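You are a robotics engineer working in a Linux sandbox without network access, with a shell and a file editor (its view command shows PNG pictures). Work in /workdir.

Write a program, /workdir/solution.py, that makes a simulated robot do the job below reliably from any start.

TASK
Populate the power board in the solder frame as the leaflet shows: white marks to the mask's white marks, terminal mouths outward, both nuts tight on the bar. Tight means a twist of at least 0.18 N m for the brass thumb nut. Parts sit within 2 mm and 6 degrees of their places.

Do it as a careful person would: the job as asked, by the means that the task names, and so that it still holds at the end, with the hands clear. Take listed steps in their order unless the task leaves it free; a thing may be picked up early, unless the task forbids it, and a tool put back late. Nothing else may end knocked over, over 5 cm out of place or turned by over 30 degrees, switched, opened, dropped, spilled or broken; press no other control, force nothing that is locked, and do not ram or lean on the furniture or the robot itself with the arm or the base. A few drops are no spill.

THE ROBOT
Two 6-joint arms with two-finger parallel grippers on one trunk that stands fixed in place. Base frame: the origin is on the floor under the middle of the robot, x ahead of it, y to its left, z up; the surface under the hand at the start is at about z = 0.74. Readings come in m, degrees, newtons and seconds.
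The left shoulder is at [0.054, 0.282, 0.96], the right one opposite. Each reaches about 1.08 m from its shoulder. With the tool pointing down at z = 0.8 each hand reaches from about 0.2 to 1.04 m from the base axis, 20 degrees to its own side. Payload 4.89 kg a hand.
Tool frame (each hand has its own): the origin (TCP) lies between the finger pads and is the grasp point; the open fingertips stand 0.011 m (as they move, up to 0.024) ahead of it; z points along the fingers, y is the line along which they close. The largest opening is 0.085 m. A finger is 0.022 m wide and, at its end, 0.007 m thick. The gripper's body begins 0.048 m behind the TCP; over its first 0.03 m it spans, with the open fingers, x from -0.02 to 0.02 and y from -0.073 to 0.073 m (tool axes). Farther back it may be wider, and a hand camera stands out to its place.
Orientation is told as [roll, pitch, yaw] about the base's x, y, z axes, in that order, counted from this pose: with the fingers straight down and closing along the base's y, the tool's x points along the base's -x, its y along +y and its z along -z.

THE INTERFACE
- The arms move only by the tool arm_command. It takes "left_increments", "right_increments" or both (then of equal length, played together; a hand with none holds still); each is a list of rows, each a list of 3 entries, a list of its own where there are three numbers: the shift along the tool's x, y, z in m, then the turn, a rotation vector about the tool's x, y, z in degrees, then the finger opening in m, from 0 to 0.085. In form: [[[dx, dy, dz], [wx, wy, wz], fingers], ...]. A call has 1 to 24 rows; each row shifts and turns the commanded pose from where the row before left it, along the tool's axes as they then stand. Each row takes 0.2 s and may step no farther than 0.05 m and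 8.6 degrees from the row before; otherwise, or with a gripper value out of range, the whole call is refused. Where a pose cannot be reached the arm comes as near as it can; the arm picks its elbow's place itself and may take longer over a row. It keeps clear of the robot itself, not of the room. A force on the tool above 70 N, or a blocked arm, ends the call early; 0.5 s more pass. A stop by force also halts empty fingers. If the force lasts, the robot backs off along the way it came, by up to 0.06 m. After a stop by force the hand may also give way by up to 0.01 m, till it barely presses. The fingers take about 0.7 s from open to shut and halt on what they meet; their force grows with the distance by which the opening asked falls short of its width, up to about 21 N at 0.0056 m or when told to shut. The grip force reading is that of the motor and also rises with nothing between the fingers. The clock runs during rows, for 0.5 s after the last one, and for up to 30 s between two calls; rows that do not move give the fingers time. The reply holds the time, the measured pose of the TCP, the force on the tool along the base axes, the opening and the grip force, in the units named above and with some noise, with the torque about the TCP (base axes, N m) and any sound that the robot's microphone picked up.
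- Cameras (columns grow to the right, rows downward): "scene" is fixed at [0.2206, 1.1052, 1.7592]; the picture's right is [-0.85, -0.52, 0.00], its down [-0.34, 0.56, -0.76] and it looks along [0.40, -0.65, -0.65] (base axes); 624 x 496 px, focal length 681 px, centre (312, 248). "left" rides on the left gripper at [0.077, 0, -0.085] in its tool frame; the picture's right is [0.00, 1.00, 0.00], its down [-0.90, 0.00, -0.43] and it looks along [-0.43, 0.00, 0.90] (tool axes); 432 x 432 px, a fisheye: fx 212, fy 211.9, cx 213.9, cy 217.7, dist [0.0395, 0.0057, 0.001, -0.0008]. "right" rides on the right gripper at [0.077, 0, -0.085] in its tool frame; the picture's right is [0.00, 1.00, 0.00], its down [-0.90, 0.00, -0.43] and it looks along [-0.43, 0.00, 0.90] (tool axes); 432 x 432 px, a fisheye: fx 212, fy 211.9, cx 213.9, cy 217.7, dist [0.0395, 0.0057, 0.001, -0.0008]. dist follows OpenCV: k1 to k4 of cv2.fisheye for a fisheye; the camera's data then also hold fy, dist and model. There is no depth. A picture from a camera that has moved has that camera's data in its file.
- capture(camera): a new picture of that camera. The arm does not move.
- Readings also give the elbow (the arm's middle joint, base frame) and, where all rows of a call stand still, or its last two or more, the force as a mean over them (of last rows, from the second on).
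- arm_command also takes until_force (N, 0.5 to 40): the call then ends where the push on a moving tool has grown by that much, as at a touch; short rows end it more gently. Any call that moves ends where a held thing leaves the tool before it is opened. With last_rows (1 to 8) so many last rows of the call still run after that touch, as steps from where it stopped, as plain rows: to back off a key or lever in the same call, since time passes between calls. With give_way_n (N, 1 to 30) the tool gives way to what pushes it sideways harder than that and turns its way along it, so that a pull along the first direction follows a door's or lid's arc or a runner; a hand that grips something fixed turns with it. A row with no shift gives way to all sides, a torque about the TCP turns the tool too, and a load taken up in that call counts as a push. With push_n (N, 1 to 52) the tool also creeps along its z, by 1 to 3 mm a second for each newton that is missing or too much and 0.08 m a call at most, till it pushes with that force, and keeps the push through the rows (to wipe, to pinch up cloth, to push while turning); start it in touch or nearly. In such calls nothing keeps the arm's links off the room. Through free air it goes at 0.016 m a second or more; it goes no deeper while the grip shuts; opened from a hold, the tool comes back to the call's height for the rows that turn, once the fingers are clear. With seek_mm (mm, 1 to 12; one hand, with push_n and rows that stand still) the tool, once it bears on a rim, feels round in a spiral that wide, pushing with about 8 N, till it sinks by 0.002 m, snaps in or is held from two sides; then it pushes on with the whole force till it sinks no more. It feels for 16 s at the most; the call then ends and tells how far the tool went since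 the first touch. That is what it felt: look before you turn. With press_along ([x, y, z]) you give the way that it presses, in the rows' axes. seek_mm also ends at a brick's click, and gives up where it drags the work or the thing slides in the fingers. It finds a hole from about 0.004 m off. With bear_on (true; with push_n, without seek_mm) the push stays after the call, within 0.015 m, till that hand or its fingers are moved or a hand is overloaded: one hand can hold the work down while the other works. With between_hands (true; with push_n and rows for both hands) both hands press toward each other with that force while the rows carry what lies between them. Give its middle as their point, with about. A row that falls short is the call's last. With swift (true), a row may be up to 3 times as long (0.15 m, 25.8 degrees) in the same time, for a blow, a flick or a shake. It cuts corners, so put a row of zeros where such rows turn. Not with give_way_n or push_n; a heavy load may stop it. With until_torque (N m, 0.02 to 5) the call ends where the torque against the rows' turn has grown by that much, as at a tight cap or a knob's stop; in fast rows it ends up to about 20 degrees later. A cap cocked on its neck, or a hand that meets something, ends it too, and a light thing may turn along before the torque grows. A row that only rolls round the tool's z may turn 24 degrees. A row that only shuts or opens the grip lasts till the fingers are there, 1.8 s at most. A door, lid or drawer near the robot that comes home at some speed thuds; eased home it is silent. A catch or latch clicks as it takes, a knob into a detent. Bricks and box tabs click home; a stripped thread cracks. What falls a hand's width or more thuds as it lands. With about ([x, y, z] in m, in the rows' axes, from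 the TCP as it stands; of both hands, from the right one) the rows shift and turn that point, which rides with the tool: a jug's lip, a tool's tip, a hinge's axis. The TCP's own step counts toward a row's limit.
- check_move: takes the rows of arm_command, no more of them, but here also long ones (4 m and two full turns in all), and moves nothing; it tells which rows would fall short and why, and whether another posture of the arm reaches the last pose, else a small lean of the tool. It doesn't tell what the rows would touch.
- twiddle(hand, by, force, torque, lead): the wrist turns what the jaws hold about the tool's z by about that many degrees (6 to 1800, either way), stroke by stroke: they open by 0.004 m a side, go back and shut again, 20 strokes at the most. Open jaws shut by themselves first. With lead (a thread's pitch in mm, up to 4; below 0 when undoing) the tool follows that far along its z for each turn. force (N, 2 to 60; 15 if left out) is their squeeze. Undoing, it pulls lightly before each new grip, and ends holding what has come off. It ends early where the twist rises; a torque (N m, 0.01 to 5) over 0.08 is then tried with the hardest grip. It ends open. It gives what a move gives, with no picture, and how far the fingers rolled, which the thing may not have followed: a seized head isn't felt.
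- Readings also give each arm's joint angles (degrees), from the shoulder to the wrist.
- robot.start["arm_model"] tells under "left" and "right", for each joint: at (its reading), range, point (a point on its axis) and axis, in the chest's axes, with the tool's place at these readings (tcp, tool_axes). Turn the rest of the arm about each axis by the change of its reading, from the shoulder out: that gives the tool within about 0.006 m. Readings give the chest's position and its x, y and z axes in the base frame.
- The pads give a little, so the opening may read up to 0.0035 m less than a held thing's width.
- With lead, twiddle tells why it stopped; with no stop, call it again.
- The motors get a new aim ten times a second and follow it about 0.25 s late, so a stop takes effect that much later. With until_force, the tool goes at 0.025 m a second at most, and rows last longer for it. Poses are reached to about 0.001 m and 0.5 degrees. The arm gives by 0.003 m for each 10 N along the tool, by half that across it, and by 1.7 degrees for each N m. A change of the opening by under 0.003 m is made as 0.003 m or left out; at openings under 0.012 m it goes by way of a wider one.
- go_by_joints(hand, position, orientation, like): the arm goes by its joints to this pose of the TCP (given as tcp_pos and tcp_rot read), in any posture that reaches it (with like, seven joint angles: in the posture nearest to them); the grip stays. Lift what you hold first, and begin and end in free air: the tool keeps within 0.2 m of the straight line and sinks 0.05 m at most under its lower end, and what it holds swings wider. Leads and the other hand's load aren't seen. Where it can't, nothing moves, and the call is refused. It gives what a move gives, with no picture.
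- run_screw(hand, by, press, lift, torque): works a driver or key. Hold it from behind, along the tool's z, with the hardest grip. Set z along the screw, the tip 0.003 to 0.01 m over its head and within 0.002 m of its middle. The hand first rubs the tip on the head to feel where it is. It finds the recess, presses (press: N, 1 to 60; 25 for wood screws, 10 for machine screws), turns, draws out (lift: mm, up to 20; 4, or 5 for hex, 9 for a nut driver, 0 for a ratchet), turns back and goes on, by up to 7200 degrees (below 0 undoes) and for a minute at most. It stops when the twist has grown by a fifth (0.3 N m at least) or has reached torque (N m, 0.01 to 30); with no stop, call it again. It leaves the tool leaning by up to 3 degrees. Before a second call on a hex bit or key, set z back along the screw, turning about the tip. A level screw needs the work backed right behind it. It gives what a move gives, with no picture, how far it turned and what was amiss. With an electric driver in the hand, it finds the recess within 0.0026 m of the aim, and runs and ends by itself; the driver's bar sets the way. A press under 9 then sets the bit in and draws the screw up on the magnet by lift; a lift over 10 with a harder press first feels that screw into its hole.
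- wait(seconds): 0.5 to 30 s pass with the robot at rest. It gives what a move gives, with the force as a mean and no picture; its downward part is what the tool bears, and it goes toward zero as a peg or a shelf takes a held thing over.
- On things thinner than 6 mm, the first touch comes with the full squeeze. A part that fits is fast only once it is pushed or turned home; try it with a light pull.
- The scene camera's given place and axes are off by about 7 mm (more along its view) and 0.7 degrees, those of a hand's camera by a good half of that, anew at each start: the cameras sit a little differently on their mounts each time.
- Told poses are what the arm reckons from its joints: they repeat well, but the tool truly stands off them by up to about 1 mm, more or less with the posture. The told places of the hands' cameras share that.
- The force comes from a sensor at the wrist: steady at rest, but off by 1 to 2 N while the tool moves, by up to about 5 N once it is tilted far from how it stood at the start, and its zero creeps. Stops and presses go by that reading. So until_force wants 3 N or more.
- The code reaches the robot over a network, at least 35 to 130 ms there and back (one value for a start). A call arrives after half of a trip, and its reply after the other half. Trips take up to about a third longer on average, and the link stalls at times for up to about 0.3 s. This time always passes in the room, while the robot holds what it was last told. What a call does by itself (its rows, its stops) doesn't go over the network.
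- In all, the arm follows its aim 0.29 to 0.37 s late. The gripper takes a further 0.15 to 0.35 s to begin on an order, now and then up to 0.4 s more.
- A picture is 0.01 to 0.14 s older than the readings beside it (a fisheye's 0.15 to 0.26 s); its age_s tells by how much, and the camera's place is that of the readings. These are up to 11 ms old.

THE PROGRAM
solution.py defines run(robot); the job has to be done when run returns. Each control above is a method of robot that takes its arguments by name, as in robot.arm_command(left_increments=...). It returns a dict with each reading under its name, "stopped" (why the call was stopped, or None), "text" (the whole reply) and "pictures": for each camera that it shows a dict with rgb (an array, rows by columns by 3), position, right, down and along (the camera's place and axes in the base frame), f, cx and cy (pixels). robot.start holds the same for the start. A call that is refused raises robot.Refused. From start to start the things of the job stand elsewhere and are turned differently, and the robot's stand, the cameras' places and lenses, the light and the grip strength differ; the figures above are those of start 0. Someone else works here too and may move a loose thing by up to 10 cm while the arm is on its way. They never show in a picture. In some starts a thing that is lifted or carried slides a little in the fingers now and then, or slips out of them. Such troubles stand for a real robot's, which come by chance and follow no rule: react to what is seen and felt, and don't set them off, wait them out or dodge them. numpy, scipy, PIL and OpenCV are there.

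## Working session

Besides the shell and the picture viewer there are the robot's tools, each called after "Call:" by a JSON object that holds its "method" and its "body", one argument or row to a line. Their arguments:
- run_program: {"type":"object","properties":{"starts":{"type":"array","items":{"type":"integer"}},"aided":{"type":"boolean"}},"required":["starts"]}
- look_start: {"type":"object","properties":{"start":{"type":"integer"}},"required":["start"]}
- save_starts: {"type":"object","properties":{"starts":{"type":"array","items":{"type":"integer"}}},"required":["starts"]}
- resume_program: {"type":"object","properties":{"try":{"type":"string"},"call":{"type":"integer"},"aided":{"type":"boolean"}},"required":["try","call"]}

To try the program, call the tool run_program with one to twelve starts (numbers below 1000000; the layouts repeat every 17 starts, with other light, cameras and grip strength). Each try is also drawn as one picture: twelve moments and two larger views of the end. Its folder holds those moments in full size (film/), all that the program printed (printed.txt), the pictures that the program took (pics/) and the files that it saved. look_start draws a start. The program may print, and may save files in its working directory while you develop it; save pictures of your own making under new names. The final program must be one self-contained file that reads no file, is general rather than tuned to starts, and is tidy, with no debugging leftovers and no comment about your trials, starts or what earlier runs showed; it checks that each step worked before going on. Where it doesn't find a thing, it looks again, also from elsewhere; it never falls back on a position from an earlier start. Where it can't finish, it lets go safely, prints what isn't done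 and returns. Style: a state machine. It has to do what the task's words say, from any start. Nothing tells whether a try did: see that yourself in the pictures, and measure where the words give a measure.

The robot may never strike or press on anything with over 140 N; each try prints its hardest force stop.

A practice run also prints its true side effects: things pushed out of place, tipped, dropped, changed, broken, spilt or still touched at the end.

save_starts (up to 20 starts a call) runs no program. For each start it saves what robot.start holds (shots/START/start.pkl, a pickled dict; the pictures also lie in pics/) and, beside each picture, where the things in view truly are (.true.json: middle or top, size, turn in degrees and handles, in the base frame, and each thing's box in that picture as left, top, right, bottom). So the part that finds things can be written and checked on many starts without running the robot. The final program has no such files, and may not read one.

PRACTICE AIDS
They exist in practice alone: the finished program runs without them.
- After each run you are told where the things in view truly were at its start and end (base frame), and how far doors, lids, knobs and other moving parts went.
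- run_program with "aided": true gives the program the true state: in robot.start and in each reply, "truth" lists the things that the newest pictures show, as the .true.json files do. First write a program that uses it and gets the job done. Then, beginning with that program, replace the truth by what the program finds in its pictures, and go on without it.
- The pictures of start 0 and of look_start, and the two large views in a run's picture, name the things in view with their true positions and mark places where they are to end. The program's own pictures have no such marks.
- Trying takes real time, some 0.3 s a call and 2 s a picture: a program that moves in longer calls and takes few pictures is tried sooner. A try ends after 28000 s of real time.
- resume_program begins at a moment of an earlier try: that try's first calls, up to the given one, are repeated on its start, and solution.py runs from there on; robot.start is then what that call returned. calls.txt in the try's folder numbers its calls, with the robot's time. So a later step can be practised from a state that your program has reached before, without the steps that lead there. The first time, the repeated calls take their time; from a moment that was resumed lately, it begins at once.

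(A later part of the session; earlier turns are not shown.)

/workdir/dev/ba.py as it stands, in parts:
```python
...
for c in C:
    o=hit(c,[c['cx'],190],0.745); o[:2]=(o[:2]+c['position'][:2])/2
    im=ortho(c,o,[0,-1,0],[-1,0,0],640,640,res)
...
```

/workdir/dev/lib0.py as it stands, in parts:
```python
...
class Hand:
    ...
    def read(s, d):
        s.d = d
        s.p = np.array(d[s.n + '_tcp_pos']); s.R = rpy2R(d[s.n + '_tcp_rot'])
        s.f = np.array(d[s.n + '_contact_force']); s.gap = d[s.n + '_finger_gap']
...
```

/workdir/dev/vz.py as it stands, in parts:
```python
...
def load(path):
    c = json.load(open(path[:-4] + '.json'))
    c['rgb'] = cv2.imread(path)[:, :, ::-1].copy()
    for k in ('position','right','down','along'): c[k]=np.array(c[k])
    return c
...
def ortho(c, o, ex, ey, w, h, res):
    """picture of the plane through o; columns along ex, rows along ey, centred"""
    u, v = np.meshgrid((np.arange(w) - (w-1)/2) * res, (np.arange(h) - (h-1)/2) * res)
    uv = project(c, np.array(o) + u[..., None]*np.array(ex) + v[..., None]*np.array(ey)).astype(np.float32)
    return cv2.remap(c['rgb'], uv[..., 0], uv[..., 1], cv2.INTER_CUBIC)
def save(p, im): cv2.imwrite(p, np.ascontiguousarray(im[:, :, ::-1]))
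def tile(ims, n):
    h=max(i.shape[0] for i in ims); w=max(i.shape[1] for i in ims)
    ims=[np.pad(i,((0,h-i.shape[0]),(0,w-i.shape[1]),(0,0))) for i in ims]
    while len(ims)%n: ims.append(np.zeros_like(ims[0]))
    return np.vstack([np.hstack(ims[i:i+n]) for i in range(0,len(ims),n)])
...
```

Call:
{"method": "run_program", "body": {
  "starts": [0]
}}

```text
start 0: the program ran to its end; ended at 188 s after 146 calls; force stops 0; side effects: none; picture: runs/004_start0/film.png
truly, at the start (base frame, m): solder frame middle [0.895, 0.1, 0.769], turned -90.0 degrees; blue transformer middle [0.774, 0.28, 0.756], turned 3.0 degrees; large black capacitor middle [1.028, 0.22, 0.753], turned -20.0 degrees; large black capacitor middle [0.854, -0.14, 0.755], turned 88.0 degrees; upright copper choke middle [0.686, -0.014, 0.757], turned 98.0 degrees; red film capacitor middle [0.688, -0.09, 0.746], turned 99.0 degrees; red film capacitor middle [0.689, 0.496, 0.746], turned -1.0 degrees; purple capacitor middle [1.006, 0.13, 0.749], turned -106.0 degrees; purple capacitor middle [0.713, 0.142, 0.749], turned 148.0 degrees; black relay middle [0.78, 0.521, 0.753], turned 84.0 degrees; black relay middle [0.673, -0.204, 0.753], turned -149.0 degrees; grey terminal block middle [0.693, 0.169, 0.747], turned 85.0 degrees; grey terminal block middle [0.716, -0.344, 0.747], turned 84.0 degrees; bare power board middle [0.962, 0.515, 0.757], turned -155.0 degrees; brown placement mask middle [0.94, -0.222, 0.757], turned -91.0 degrees; blue hold-down bar middle [0.752, 0.111, 0.747], turned -91.0 degrees
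truly, at the end (base frame, m): solder frame middle [0.852, 0.1, 0.769], turned -90.0 degrees; blue transformer middle [0.774, 0.28, 0.756], turned 3.0 degrees; large black capacitor middle [1.028, 0.22, 0.753], turned -20.0 degrees; large black capacitor middle [0.854, -0.14, 0.755], turned 88.0 degrees; upright copper choke middle [0.686, -0.014, 0.757], turned 98.0 degrees; red film capacitor middle [0.688, -0.09, 0.746], turned 99.0 degrees; red film capacitor middle [0.689, 0.496, 0.746], turned -1.0 degrees; purple capacitor middle [1.006, 0.13, 0.749], turned -106.0 degrees; purple capacitor middle [0.713, 0.142, 0.749], turned 148.0 degrees; black relay middle [0.78, 0.521, 0.753], turned 84.0 degrees; black relay middle [0.673, -0.204, 0.753], turned -149.0 degrees; grey terminal block middle [0.693, 0.169, 0.747], turned 85.0 degrees; grey terminal block middle [0.716, -0.344, 0.747], turned 84.0 degrees; bare power board middle [0.962, 0.515, 0.757], turned -155.0 degrees; brown placement mask middle [0.94, -0.222, 0.757], turned -91.0 degrees; blue hold-down bar middle [0.752, 0.111, 0.747], turned -91.0 degrees
no view [ 0.92  -0.222  0.745]
[ 10.86486513  44.67383157   0.          77.65443732 133.00289062
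  46.01806537 -74.81380202]
[ 15.23006794  39.04736079   0.          62.31422845 106.82322876
  70.73074047 -73.84208664]
0.085 0.0852 0.0 [0.7497 0.0198 0.8994] [0.7505 0.0096 0.9949]
0.04 0.04 0.0 [0.7497 0.0199 0.8994] [0.7505 0.0096 0.9949]
0.025 0.0252 0.0 [0.7497 0.0199 0.8994] [0.7505 0.0096 0.9949]
0.012 0.012 0.1 [0.7497 0.0199 0.8994] [0.7505 0.0096 0.9949]
0.0 0.0 16.7 [0.7497 0.0198 0.8994] [0.7505 0.0096 0.9949]
[ 10.86486513  44.67383157   0.          77.65443732 133.00289062
  46.01806537  15.18619798]
[ 15.23006794  39.04736079   0.          62.31422845 106.82322876
  70.73074047 -73.84208664]
0.085 0.0852 0.0 [0.7499 0.0197 0.9001] [0.7502 0.0103 0.9948]
0.04 0.0396 0.0 [0.7499 0.0196 0.9001] [0.7502 0.0103 0.9948]
0.025 0.0248 0.1 [0.7499 0.0196 0.9001] [0.7502 0.0103 0.9948]
0.012 0.0116 0.1 [0.7499 0.0196 0.9001] [0.7502 0.0103 0.9948]
0.0 0.0 17.0 [0.7499 0.0196 0.9001] [0.7502 0.0103 0.9948]
STOP stopped in row 2 (left hand): the force on the tool changed by as much as was asked; the commanded pose now lies on the row's line, as far along as the tool got
table [0.8702 0.0999 0.7639] [-0.4 -0.5  1. ] 0.0
STOP stopped in row 2 (left hand): the force on the tool changed by as much as was asked; the commanded pose now lies on the row's line, as far along as the tool got
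rail [0.8166 0.0996 0.7831] [-0.3 -0.5  0.6] 0.0
STOP stopped in row 2 (left hand): the force on the tool changed by as much as was asked; the commanded pose now lies on the row's line, as far along as the tool got
plate [0.8947 0.2253 0.7769] [-0.2 -0.5  0.6] 0.0
STOP stopped in row 2 (left hand): the force on the tool changed by as much as was asked; the commanded pose now lies on the row's line, as far along as the tool got
foam [0.7708 0.4003 0.7748] [-0.2 -0.6  0.5] 0.0
[0.8641 0.0999 0.7667] [ 0.1 -0.5 -0.4]
[0.8589 0.1002 0.7673] [ 0.  -0.8 -0.3]
[0.8538 0.1    0.7671] [ 0.2 -0.7 -0.3]
[0.8488 0.1005 0.7674] [ 0.3 -0.5 -0.2]
[0.8457 0.0999 0.7677] [ 5.2 -1.6  0. ]
[0.8418 0.1003 0.7689] [ 7.4 -0.3  1.1]
[0.8366 0.1003 0.7688] [ 8.8 -0.2  0.8]
[0.8315 0.1006 0.7684] [ 8.7 -0.1  0.6]
[0.8271 0.1006 0.7691] [ 7.5 -0.4  1.2]
[0.8222 0.1006 0.769 ] [ 9.2 -0.4  0.7]
[0.8172 0.1006 0.7688] [ 9.4 -1.6  0.5]
[0.8119 0.1009 0.7685] [ 8.9 -0.5 -0.1]
[0.8071 0.1008 0.7689] [ 9.  -0.5  1.7]
[0.8026 0.1009 0.7686] [ 9.2 -0.7  1.2]
```

```bash
cd /workdir; cp runs/004_start0/views.pkl dev/views1.pkl; python3 -c "
import sys,pickle; sys.path.insert(0,'dev')
from vz import *
V=pickle.load(open('dev/views1.pkl','rb'))
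ims=[]
def grid(im,res):
    im=im.copy(); h,w=im.shape[:2]
    for k in range(-30,31):
        x=int(round((w-1)/2+k*0.01/res)); y=int(round((h-1)/2+k*0.01/res))
        for kk in range(-30,31):
            yy=int(round((h-1)/2+kk*0.01/res)); cv2.circle(im,(x,yy),2 if (k%5==0 and kk%5==0) else 1,(255,0,0) if (k%5 or kk%5) else (0,255,0),-1)
    return im
def gam(im): return (255*(im/255.)**0.55).astype(np.uint8)
for i in (0,2,4):
    c=V['gx'][i];p,R,g=c['other']
    ims.append(grid(gam(ortho(c,p-0.05*R[:,2],R[:,1],R[:,2],560,600,1/3000)),1/3000))
for i in (0,2):
    c=V['gy'][i];p,R,g=c['other']
    ims.append(grid(gam(ortho(c,p-0.05*R[:,2]+0.01*R[:,0]*0,R[:,0],R[:,2],560,600,1/3000)),1/3000))
ims.append(gam(cv2.resize(V['own'][2]['rgb'],(560,560))))
save('v/a.png',tile(ims,3))
"
```

```text
(no output)
```

View /workdir/v/a.png

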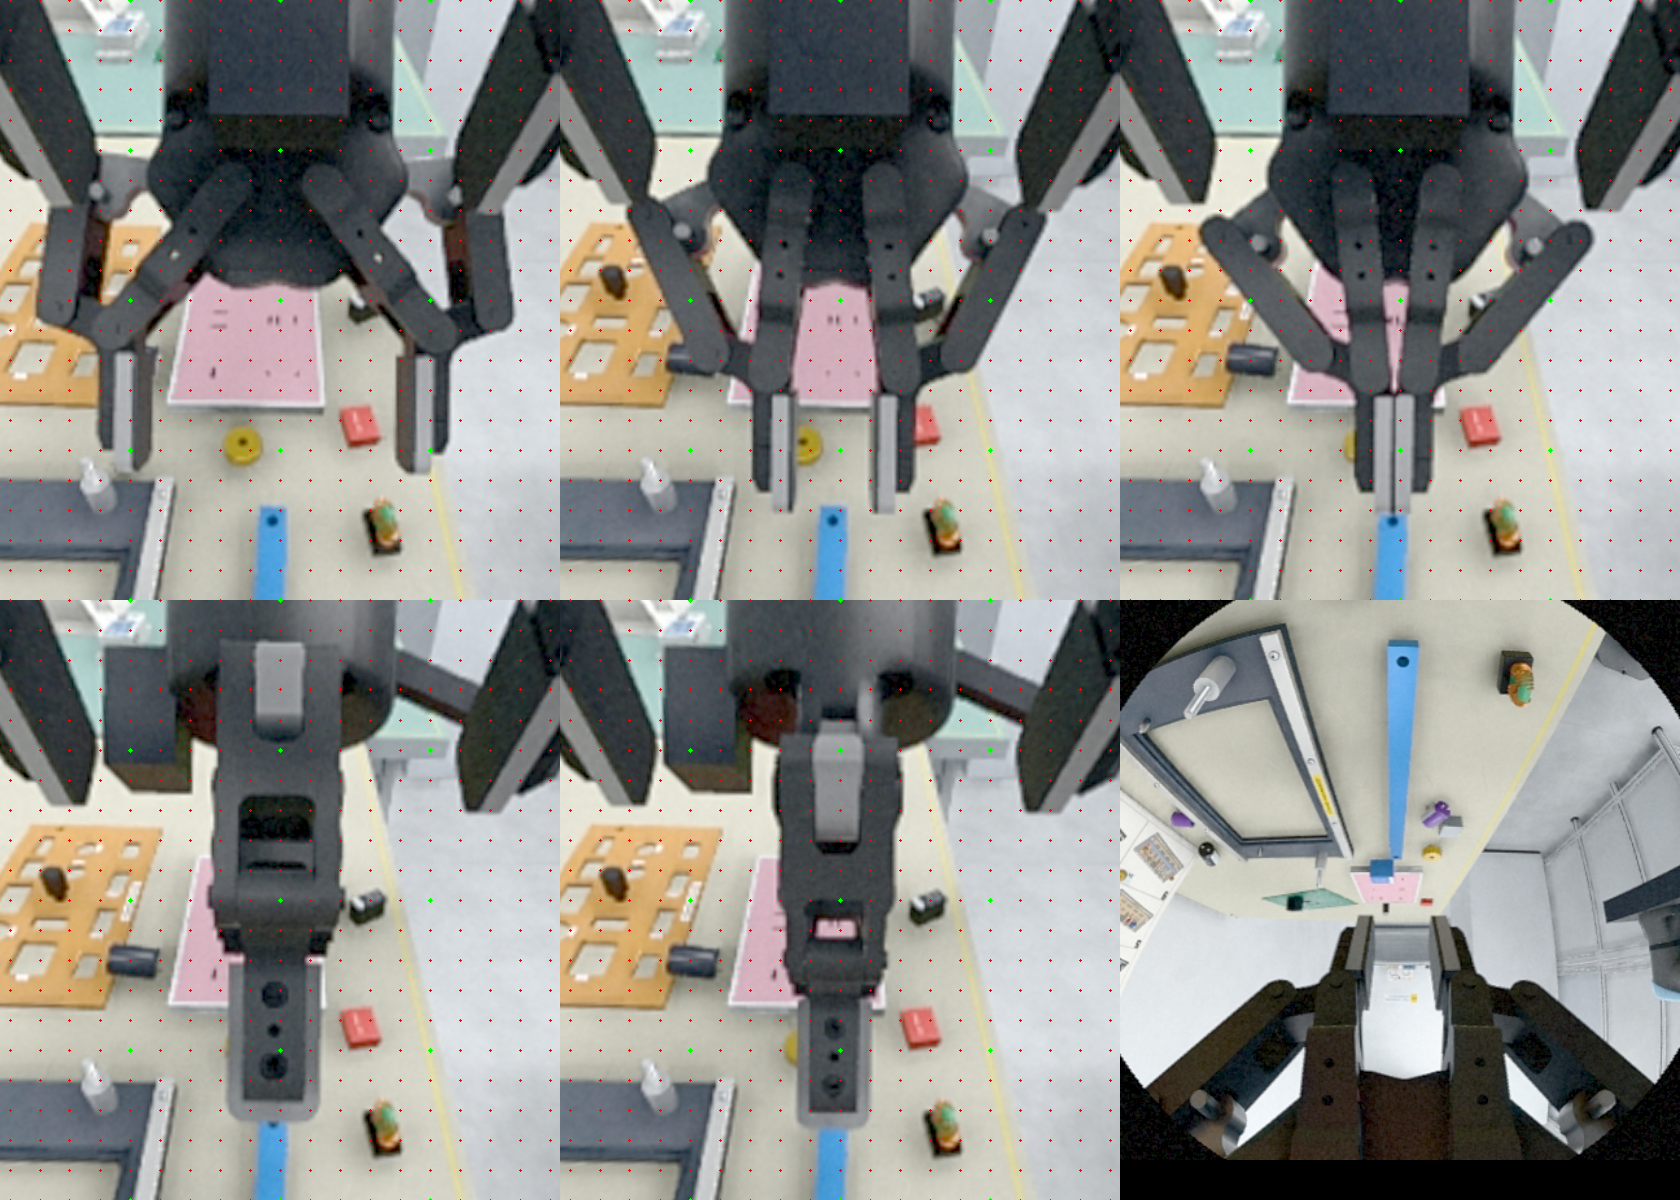

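```bash
mkdir -p /workdir/src && cd /workdir
cat > src/a_geometry.py <<'EOF'
import numpy as np
import cv2
from scipy.spatial.transform import Rotation

# ---------------------------------------------------------------- poses (4 x 4 matrices, metres)

MM = 0.001
X, Y, Z = np.eye(3)


def pose(rot=np.eye(3), at=(0, 0, 0)):
    T = np.eye(4)
    T[:3, :3], T[:3, 3] = rot, at
    return T


def shift(*at):
    return pose(at=np.ravel(at))


def turn(axis, degrees):
    return pose(Rotation.from_rotvec(np.radians(degrees) * np.asarray(axis, float)).as_matrix())


def flat(x, y, z, yaw):
    return shift(x, y, z) @ turn(Z, yaw)


def twist(v):
    """The pose given by a shift and a rotation vector."""
    return pose(cv2.Rodrigues(np.asarray(v[3:6], float))[0], v[:3])


def axes(y, z, at=(0, 0, 0)):
    return pose(np.array([np.cross(y, z), y, z], float).T, at)


def inv(T):
    return pose(T[:3, :3].T, -T[:3, :3].T @ T[:3, 3])


def put(T, points):
    return np.asarray(points, float) @ T[:3, :3].T + T[:3, 3]


def yaw_of(T):
    return np.degrees(np.arctan2(T[1, 0], T[0, 0]))


def angle_between(A, B):
    return np.degrees(np.arccos(np.clip((np.sum(A[:3, :3] * B[:3, :3]) - 1) / 2, -1, 1)))


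def apart(A, B):
    return float(np.linalg.norm(A[:3, 3] - B[:3, 3]))


def unit(v):
    return v / np.maximum(np.linalg.norm(v, axis=-1, keepdims=True), 1e-12)


def wrap(degrees):
    return (degrees + 180) % 360 - 180


def around(degrees):
    """Level unit vectors at these angles."""
    a = np.radians(degrees)
    return np.stack([np.cos(a), np.sin(a), 0 * a], -1)

EOF
cat > dev/eng.py <<'EOF'
exec(open('/workdir/src/a_geometry.py').read())
import pickle
np.set_printoptions(precision=3,suppress=True,linewidth=170)
class View:
    def __init__(s,c,he=np.eye(4)):
        s.c=c; s.img=c['rgb'].astype(np.float32)
        R=np.array([c['right'],c['down'],c['along']],float).T; u,_,vt=np.linalg.svd(R)
        s.told=pose(u@vt,c['position']); s.T=s.told@he
        s.k=c.get('dist'); s.f=np.array([c['f'],c.get('fy',c['f'])]); s.cc=np.array([c['cx'],c['cy']])
    def pix(s,Q):
        r=np.hypot(Q[...,0],Q[...,1])+1e-12; t=np.arctan2(r,Q[...,2]); k=s.k; t2=t*t
        return s.cc+s.f*Q[...,:2]*(t*(1+t2*(k[0]+t2*(k[1]+t2*(k[2]+t2*k[3]))))/r)[...,None]
    def project(s,P): return s.pix(put(inv(s.T),P))
    def sample(s,uv):
        uv=uv.astype(np.float32); return cv2.remap(s.img,uv[...,0],uv[...,1],cv2.INTER_CUBIC)
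    def ortho(s,T,w,h,res):
        u,v=np.meshgrid((np.arange(w)-(w-1)/2)*res,-(np.arange(h)-(h-1)/2)*res)
        return s.sample(s.project(put(T,np.stack([u,v,0*u],-1))))
def loop(pts,step=0.003,trim=0.001):
    P,D=[],[]
    pts=np.array(pts,float)
    for a,b in zip(pts,np.roll(pts,-1,0)):
        L=np.linalg.norm(b-a); n=max(2,int(L/step)); t=np.linspace(trim/L,1-trim/L,n)[:,None]
        P.append(a+t*(b-a)); D.append(np.tile((b-a)/L,(n,1)))
    return np.vstack(P),np.vstack(D)
def rect(w,h,z,c=(0,0),**k): return loop([[c[0]+a*w/2,c[1]+b*h/2,z] for a,b in((-1,-1),(1,-1),(1,1),(-1,1))],**k)
def edges(v,T,P,D,L,feat=None):
    W=put(T,P); uv=v.project(W); t=unit(v.project(W+1e-4*D@T[:3,:3].T)-uv); n=np.c_[-t[:,1],t[:,0]]
    s=np.arange(-L-1,L+1.01,0.5)
    pr=sum(v.sample(uv[:,None]+s[None,:,None]*n[:,None]+k*t[:,None]) for k in(-1,0,1))/3
    g=np.linalg.norm(pr[:,2:]-pr[:,:-2],axis=2) if feat is None else np.maximum(feat(pr[:,2:])-feat(pr[:,:-2]),0)
    s=s[1:-1]
    i=(g[:,1:-1]*np.exp(-0.5*(s[1:-1]/L)**2)).argmax(1)+1; r=np.arange(len(g))
    a,b,c=g[r,i-1],g[r,i],g[r,i+1]
    off=s[i]+0.25*np.clip((a-c)/np.minimum(a-2*b+c,-1e-6),-2,2)
    ok=(b>=a)&(b>=c)&(np.linalg.norm(uv-v.cc,axis=1)<205)&(uv[:,1]<258)|((b>=a)&(b>=c)&(uv[:,1]<330)&(abs(uv[:,0]-214)<50))
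    return ok,n,(n*uv).sum(1)+off,b
def save(p, im): cv2.imwrite(p, np.ascontiguousarray(np.clip(im,0,255).astype(np.uint8)[:, :, ::-1]))
def tile(ims, n):
    h=max(i.shape[0] for i in ims); w=max(i.shape[1] for i in ims)
    ims=[np.pad(i,((0,h-i.shape[0]),(0,w-i.shape[1]),(0,0))) for i in ims]
    while len(ims)%n: ims.append(np.zeros_like(ims[0]))
    return np.vstack([np.hstack(ims[i:i+n]) for i in range(0,len(ims),n)])
EOF
cat > dev/cal1.py <<'EOF'
exec(open('/workdir/dev/eng.py').read())
from scipy.optimize import least_squares
V=pickle.load(open('dev/views1.pkl','rb'))
def run(name,T0,w,h,feat,thick):
    vs=[View(c) for c in V[name]]
    x=np.zeros(14)
    P,D=rect(w,h,0)
    for it,L in enumerate((14,10,6,4,3,2,2)):
        T=T0@twist(x[6:12]); M=[]
        for v in vs:
            v.T=v.told@twist(x[:6])
            ok,n,c,b=edges(v,T,P,D,L,feat); ok&=b>np.median(b)*0.5
            out=np.cross(D,Z); away=((put(inv(T),v.T[:3,3])-P)*out).sum(1)<0
            Q=P-np.outer(~away,[0,0,thick])
            M.append((Q[ok],n[ok],c[ok],out[ok]))
        def f(x,each=False):
            T=T0@twist(x[6:12])
            r=[(v.pix(put(inv(v.told@twist(x[:6]))@T,Q+x[12]*o))*n).sum(1)-c for v,(Q,n,c,o) in zip(vs,M)]
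            return r if each else np.r_[np.concatenate(r),x[13],x[8]*10]
        x=least_squares(f,x,loss='cauchy',f_scale=max(0.3,L/5),x_scale=1e-3).x
    print(name,'he',x[:3]*1000,np.degrees(x[3:6]),'obj',x[6:9]*1000,np.degrees(x[9:12]),'grow',x[12]*1000)
    T=T0@twist(x[6:12])
    for v,(Q,n,c,o),r,cc in zip(vs,M,f(x,True),V[name]):
        g=lambda e:(v.pix(put(inv(v.T)@T@twist([e[0],e[1],e[2],0,0,e[3]]),Q+x[12]*o))*n).sum(1)-c
        s=least_squares(g,np.zeros(4),loss='cauchy',f_scale=0.3,x_scale=1e-3)
        print(len(r),'med %.2f -> %.2f'%(np.median(abs(r)),np.median(abs(s.fun))),T[:3,:3]@s.x[:3]*1000,'%.2f'%np.degrees(s.x[3]),cc['tcp'][2])
    return twist(x[:6]),T
heL,Tb=run('board',flat(0.962,0.515,0.7416,-155),0.2,0.128,lambda p:p[...,0],0.0016)
heR,Tm=run('mask',flat(0.94,-0.222,0.745,-91),0.23,0.136,lambda p:p[...,2],0.005)
pickle.dump((heL,heR,Tb,Tm),open('dev/cal0.pkl','wb'))
EOF
time python3 dev/cal1.py
```

```text
board he [-0.665 -5.518 -0.074] [-0.023 -0.17  -0.716] obj [-0.05  -0.354  0.871] [-0.035 -0.022 -0.469] grow -0.02933130608798847
159 med 0.10 -> 0.08 [-0.142 -0.037  0.05 ] -0.03 [-13.8, 52.5, 0.0, 59.4, 116.5, 91.3, -163.9]
115 med 0.20 -> 0.10 [-0.05  -0.148  0.36 ] -0.04 [-15.7, 73.9, 0.0, 19.7, 88.8, 88.7, -165.7]
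173 med 0.24 -> 0.09 [-0.249  0.268  0.039] 0.03 [-10.5, 62.1, 0.0, 39.7, 102.8, 95.0, -100.6]
137 med 0.14 -> 0.09 [0.118 0.248 0.175] -0.13 [-21.1, 67.8, 0.0, 29.4, 87.5, 66.7, -113.2]
171 med 0.13 -> 0.05 [ 0.011  0.184 -0.109] 0.04 [-13.1, 73.7, 0.0, 15.1, 92.6, 86.5, -42.9]
185 med 0.12 -> 0.06 [ 0.157 -0.075  0.01 ] -0.04 [-20.0, 54.2, 0.0, 63.3, 134.2, 71.1, -47.3]
181 med 0.11 -> 0.10 [ 0.125 -0.013 -0.054] -0.04 [-15.5, 70.9, 0.0, 21.6, 102.0, 92.4, 14.3]
180 med 0.12 -> 0.10 [-0.018 -0.064  0.102] -0.03 [-13.2, 54.1, 0.0, 65.6, 143.9, 97.2, 15.2]
197 med 0.08 -> 0.06 [-0.05   0.042  0.049] 0.00 [-19.4, 65.3, 0.0, 32.6, 96.4, 85.3, 70.6]
200 med 0.08 -> 0.06 [-0.03  -0.084 -0.003] 0.01 [-8.7, 63.7, 0.0, 41.1, 108.9, 114.8, 80.4]
196 med 0.11 -> 0.05 [-0.037  0.036 -0.223] 0.03 [-18.5, 53.4, 0.0, 57.3, 114.1, 86.3, 131.6]
164 med 0.10 -> 0.07 [ 0.067 -0.101  0.05 ] 0.05 [-13.4, 72.2, 0.0, 23.6, 92.3, 93.3, 136.6]
mask he [-1.496 -0.795  5.167] [-0.37  -0.257 -0.302] obj [-0.029 -0.075 -0.018] [-0.094 -0.011  0.21 ] grow 0.11191967066316763
184 med 0.15 -> 0.15 [ 0.098 -0.037  0.111] 0.08 [2.0, 52.8, 0.0, 58.1, 115.2, 87.4, 152.0]
181 med 0.27 -> 0.13 [-0.304  0.025  0.286] -0.01 [-0.4, 61.8, 0.0, 39.3, 101.0, 85.0, 89.3]
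134 med 0.09 -> 0.09 [0.064 0.224 0.284] -0.06 [10.5, 73.5, 0.0, 18.4, 87.3, 114.6, 101.6]
176 med 0.12 -> 0.12 [ 0.107  0.022 -0.063] 0.01 [3.2, 71.1, 0.0, 20.4, 100.0, 95.4, 32.8]
167 med 0.13 -> 0.11 [-0.124  0.151  0.067] -0.03 [8.2, 56.7, 0.0, 58.8, 135.7, 105.2, 35.3]
168 med 0.18 -> 0.11 [ 0.266  0.04  -0.158] 0.04 [5.0, 74.2, 0.0, 14.2, 97.5, 85.9, -24.9]
163 med 0.10 -> 0.06 [ 0.101 -0.013 -0.122] 0.01 [1.2, 53.8, 0.0, 65.2, 141.4, 78.2, -26.6]
195 med 0.13 -> 0.12 [ 0.025 -0.12  -0.09 ] -0.00 [8.8, 70.2, 0.0, 22.5, 91.7, 95.1, -81.3]
150 med 0.09 -> 0.08 [-0.002 -0.064 -0.005] -0.05 [-2.1, 62.3, 0.0, 41.8, 102.9, 65.2, -92.5]
202 med 0.15 -> 0.16 [-0.09   0.091  0.076] 0.05 [7.0, 55.2, 0.0, 53.5, 112.9, 93.0, -143.4]
145 med 0.26 -> 0.20 [ 0.137 -0.138  0.222] 0.00 [2.9, 74.1, 0.0, 19.1, 89.2, 87.4, -147.4]
real	0m7.122s
user	0m8.582s
sys	0m1.822s
```

```bash
cd /workdir; cat > dev/meas1.py <<'EOF'
exec(open('/workdir/dev/eng.py').read())
from scipy.optimize import least_squares
V=pickle.load(open('dev/views1.pkl','rb')); V0=pickle.load(open('dev/views0.pkl','rb'))
heL,heR,Tb,Tm=pickle.load(open('dev/cal0.pkl','rb'))
vm=[View(c,heR) for c in V['mask']+V0['mask']]; vb=[View(c,heL) for c in V['board']+V0['board']]
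def med(vs,T,w,h,res): return np.median([v.ortho(T,w,h,res) for v in vs],axis=0)
def grid(im,res):
    im=np.clip(im,0,255).astype(np.uint8).copy(); h,w=im.shape[:2]
    for k in range(-30,31):
        for kk in range(-30,31):
            cv2.circle(im,(int(round((w-1)/2+k*0.01/res)),int(round((h-1)/2+kk*0.01/res))),2 if (k%5==0 and kk%5==0) else 1,(255,0,255),-1)
    return im
a=med(vm,Tm,1201,701,0.0002); b=med(vb,Tb,1201,701,0.0002)
save('v/a.png',np.vstack([grid(a,0.0002),grid(b,0.0002)]))
# pads
g=cv2.GaussianBlur(b.sum(2),(0,0),2.5)-cv2.GaussianBlur(b.sum(2),(0,0),6)
pk=(g==cv2.erode(g,np.ones((15,15))))&(g<-45)
for y,x in zip(*np.where(pk)): print('(%.1f,%.1f)'%((x-600)*.2,(350-y)*.2),end=' ')
print()
# windows: lower edge, where brown meets table
W={'big1':(-80,44,26,0),'big2':(-43,44,26,0),'sink':(0,44,38,23),'choke':(43,43,27,17),'filmA':(80,43,27,13),'trafo':(-70,0,34,29),'filmB':(-30,0,13,27),'p1':(38,0,19,0),'p2':(76,0,19,0),'t1':(-76,-44,25,16),'r1':(-26,-44,30,15),'r2':(26,-44,30,15),'t2':(76,-44,25,16),'h1':(-109,36,5,0),'h2':(109,36,5,0)}
for k,(cx,cy,w,h) in W.items():
    def model(x,z):
        if h: 
            P,D=rect(w*MM,h*MM,0,step=0.001,trim=0.003); P=P*[x[2]/w,x[3]/h,1]
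        else: an=np.arange(0,360,10.); P=around(an)*x[2]*MM/2; D=around(an+90)
        return P+[x[0]*MM,x[1]*MM,z],D
    x=np.array([cx,cy,w,h,-3.])
    for L in(3,2,1.5):
        M=[]
        for v in vm:
            P,D=model(x,x[4]*MM); out=np.cross(D,Z); e=unit(put(inv(Tm),v.T[:3,3])-P); s=(e*out).sum(1)
            ok,n,c,b=edges(v,Tm,P,-D,L,lambda p:p[...,2]-0.6*p[...,0]); ok&=(b>np.median(b)*0.5)&(s<0.1); M.append((ok,n,c))
        f=lambda x:np.concatenate([((v.project(put(Tm,model(x,x[4]*MM)[0]))*n).sum(1)-c)[ok] for v,(ok,n,c) in zip(vm,M)])
        s=least_squares(f,x,loss='cauchy',f_scale=0.3); x=s.x
    print(k,x.round(2),'%.2f'%np.median(abs(s.fun)))
EOF
python3 dev/meas1.py
```

```text
(-20.2,65.0) (-5.2,64.0) (99.0,63.0) (-98.6,62.8) (-88.2,62.8) (-78.2,62.8) (24.6,62.8) (90.0,62.8) (46.0,53.0) (32.0,49.6) (38.0,49.6) (54.2,49.4) (-80.0,48.0) (-43.0,48.0) (35.0,48.0) (51.0,48.0) (68.6,46.6) (91.8,46.4) (54.2,46.2) (69.0,43.0) (91.0,43.0) (57.6,42.4) (68.6,39.4) (31.6,39.2) (91.8,39.2) (-80.0,38.0) (-43.0,38.0) (35.0,38.0) (51.0,38.0) (32.0,36.4) (54.2,36.4) (90.6,35.6) (86.4,35.4) (73.0,24.8) (63.0,15.2) (33.6,13.6) (31.8,12.6) (-83.2,11.8) (-33.8,11.4) (-26.2,11.4) (-30.0,11.0) (35.8,10.4) (-80.2,10.0) (-63.0,10.0) (-7.2,7.8) (77.4,7.0) (-63.0,5.0) (14.6,4.2) (76.0,3.8) (-7.2,0.6) (6.8,0.6) (12.2,0.0) (34.2,0.0) (41.8,0.0) (45.4,-0.2) (31.0,-1.2) (44.6,-2.4) (76.0,-3.8) (-63.0,-5.0) (75.2,-7.2) (-65.4,-7.8) (-80.0,-10.0) (-63.0,-10.0) (-30.0,-11.0) (-33.8,-11.6) (-26.2,-11.6) (-60.0,-12.2) (66.2,-15.4) (-30.0,-16.0) (11.2,-17.6) (70.8,-17.6) (-84.8,-17.8) (-1.8,-18.0) (8.4,-18.2) (-31.0,-18.6) (15.0,-18.6) (-35.4,-19.8) (-20.4,-20.0) (-55.4,-20.2) (67.4,-21.4) (-0.2,-22.4) (24.4,-22.8) (71.8,-22.8) (67.6,-23.6) (-10.2,-24.6) (-60.6,-25.0) (-20.2,-25.0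) (45.0,-25.0) (60.0,-25.0) (-45.4,-25.2) (68.4,-27.2) (-39.8,-27.4) (-31.0,-27.6) (72.4,-28.0) (-70.6,-30.0) (-55.6,-30.2) (2.8,-34.0) (-22.2,-34.8) (68.6,-38.4) (74.8,-38.4) (81.4,-38.4) (-84.8,-38.6) (18.6,-38.6) (-65.2,-38.8) (-18.8,-38.8) (33.2,-38.8) (65.0,-39.0) (85.4,-39.4) (-36.6,-40.2) (-22.0,-40.2) (-15.6,-40.2) (15.4,-40.2) (30.0,-40.2) (36.4,-40.2) (89.0,-40.2) (-82.6,-41.6) (-75.0,-41.6) (-67.6,-41.6) (67.6,-41.6) (75.0,-41.6) (82.6,-41.6) (79.0,-42.0) (85.6,-43.8) (30.6,-44.0) (-38.0,-44.2) (38.0,-44.2) (13.4,-44.8) (-13.0,-45.4) (33.2,-46.2) (-36.6,-47.8) (-22.0,-47.8) (-15.4,-47.8) (15.4,-47.8) (30.0,-47.8) (36.6,-47.8) (-18.8,-49.2) (33.2,-49.2) (-85.0,-50.0) (-80.0,-50.0) (-64.8,-50.0) (-60.8,-51.0) (-86.6,-53.0) (-73.4,-53.6) (-67.2,-53.6) (-77.6,-54.0) (-82.4,-54.2) (-52.2,-55.0) (-92.2,-55.2) (-60.2,-55.2) (-56.0,-55.8) (-87.8,-58.2) (-71.8,-58.6) (-66.6,-58.6) (-61.6,-59.0) (-54.6,-59.6) (-57.8,-60.2) (7.8,-62.6) (-98.8,-62.8) (-23.2,-62.8) (38.4,-62.8) (70.2,-62.8) (94.0,-62.8) (98.8,-62.8) 
big1 [-80.21  43.21  25.05  -0.    -4.36] 0.10
big2 [-43.06  43.17  25.11   0.02  -4.29] 0.12
sink [ 0.03 44.08 37.86 23.7  -4.36] 0.11
choke [43.07 43.06 26.58 17.51 -4.35] 0.12
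filmA [80.   43.05 27.74 12.51 -4.4 ] 0.08
trafo [-70.14   0.05  33.8   28.71  -4.63] 0.12
filmB [-30.08  -0.    12.54  27.58  -4.48] 0.14
p1 [ 38.06   0.    18.16 127.47  -4.18] 0.16
p2 [ 76.     0.02  18.06 -78.27  -4.11] 0.15
t1 [-74.97 -44.07  24.51  15.35  -4.13] 0.10
r1 [-25.97 -44.08  29.51  14.49  -4.31] 0.14
r2 [ 26.06 -44.11  29.28  14.26  -3.93] 0.15
t2 [ 75.01 -44.13  24.32  15.29  -3.93] 0.17
h1 [-108.     35.81    3.64  114.15   -1.16] 0.34
h2 [107.67  35.48   4.35   0.22  -1.11] 0.19
```

View /workdir/v/a.png

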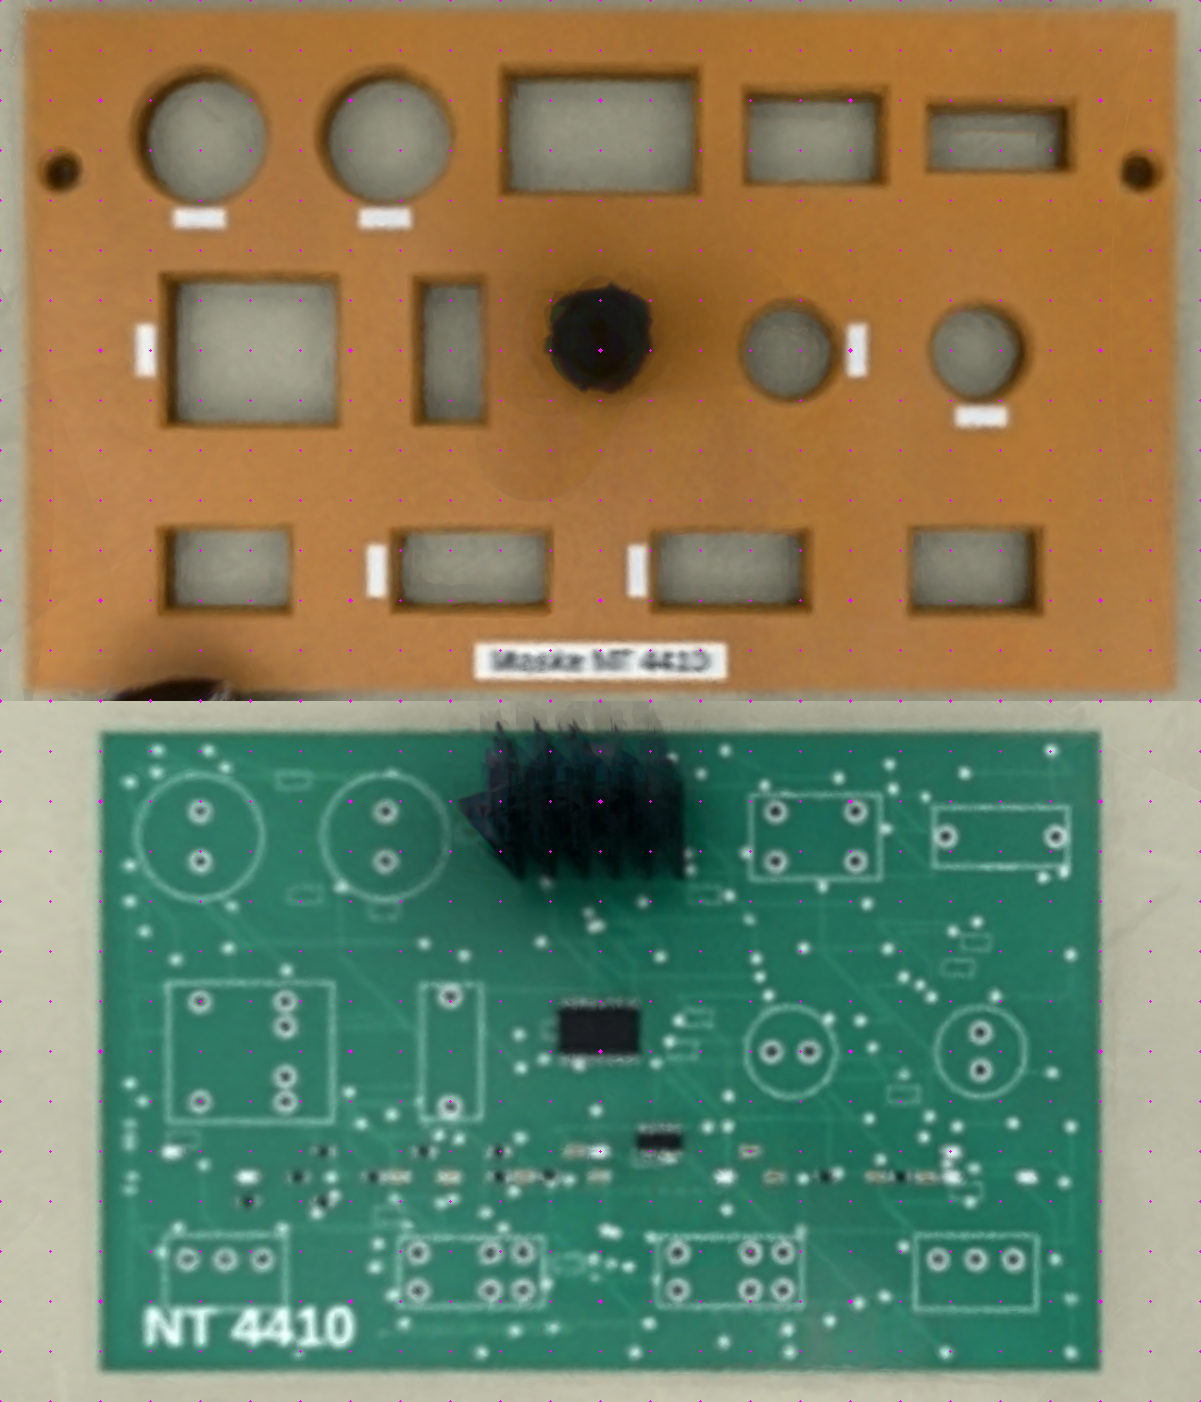

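```bash
cd /workdir; cat > dev/meas2.py <<'EOF'
exec(open('/workdir/dev/eng.py').read())
from scipy.optimize import least_squares
V0=pickle.load(open('dev/views0.pkl','rb'))
heL,heR,Tb,Tm=pickle.load(open('dev/cal0.pkl','rb'))
vf=[View(c,heL) for c in V0['frame']]
T=flat(0.895,0.1,0.74,-90)
def grid(im,res,step=0.01):
    im=np.clip(im,0,255).astype(np.uint8).copy(); h,w=im.shape[:2]
    for k in range(-30,31):
        for kk in range(-30,31):
            cv2.circle(im,(int(round((w-1)/2+k*step/res)),int(round((h-1)/2+kk*step/res))),2 if (k%5==0 and kk%5==0) else 1,(255,0,255),-1)
    return im
gam=lambda im:255*(np.clip(im,0,255)/255)**0.6
ims=[]
for i,c in ((1,(-0.1,0.04)),(3,(-0.1,0.04)),(2,(0.1,0.04)),(4,(0.1,0.04)),(1,(-0.1,-0.04)),(3,(-0.1,-0.04)),(2,(0.1,-0.04)),(4,(0.1,-0.04))):
    ims.append(grid(gam(vf[i].ortho(T@shift(*c,0.013),501,501,0.0002)),0.0002))
    print(put(inv(T),vf[i].T[:3,3])*1000)
save('v/a.png',tile(ims,4))
EOF
python3 dev/meas2.py
```

```text
[-75.67   -0.448 178.611]
[ -79.946 -103.428  166.822]
[ 84.727  -0.446 178.799]
[  80.054 -103.029  166.123]
[-75.67   -0.448 178.611]
[ -79.946 -103.428  166.822]
[ 84.727  -0.446 178.799]
[  80.054 -103.029  166.123]
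```

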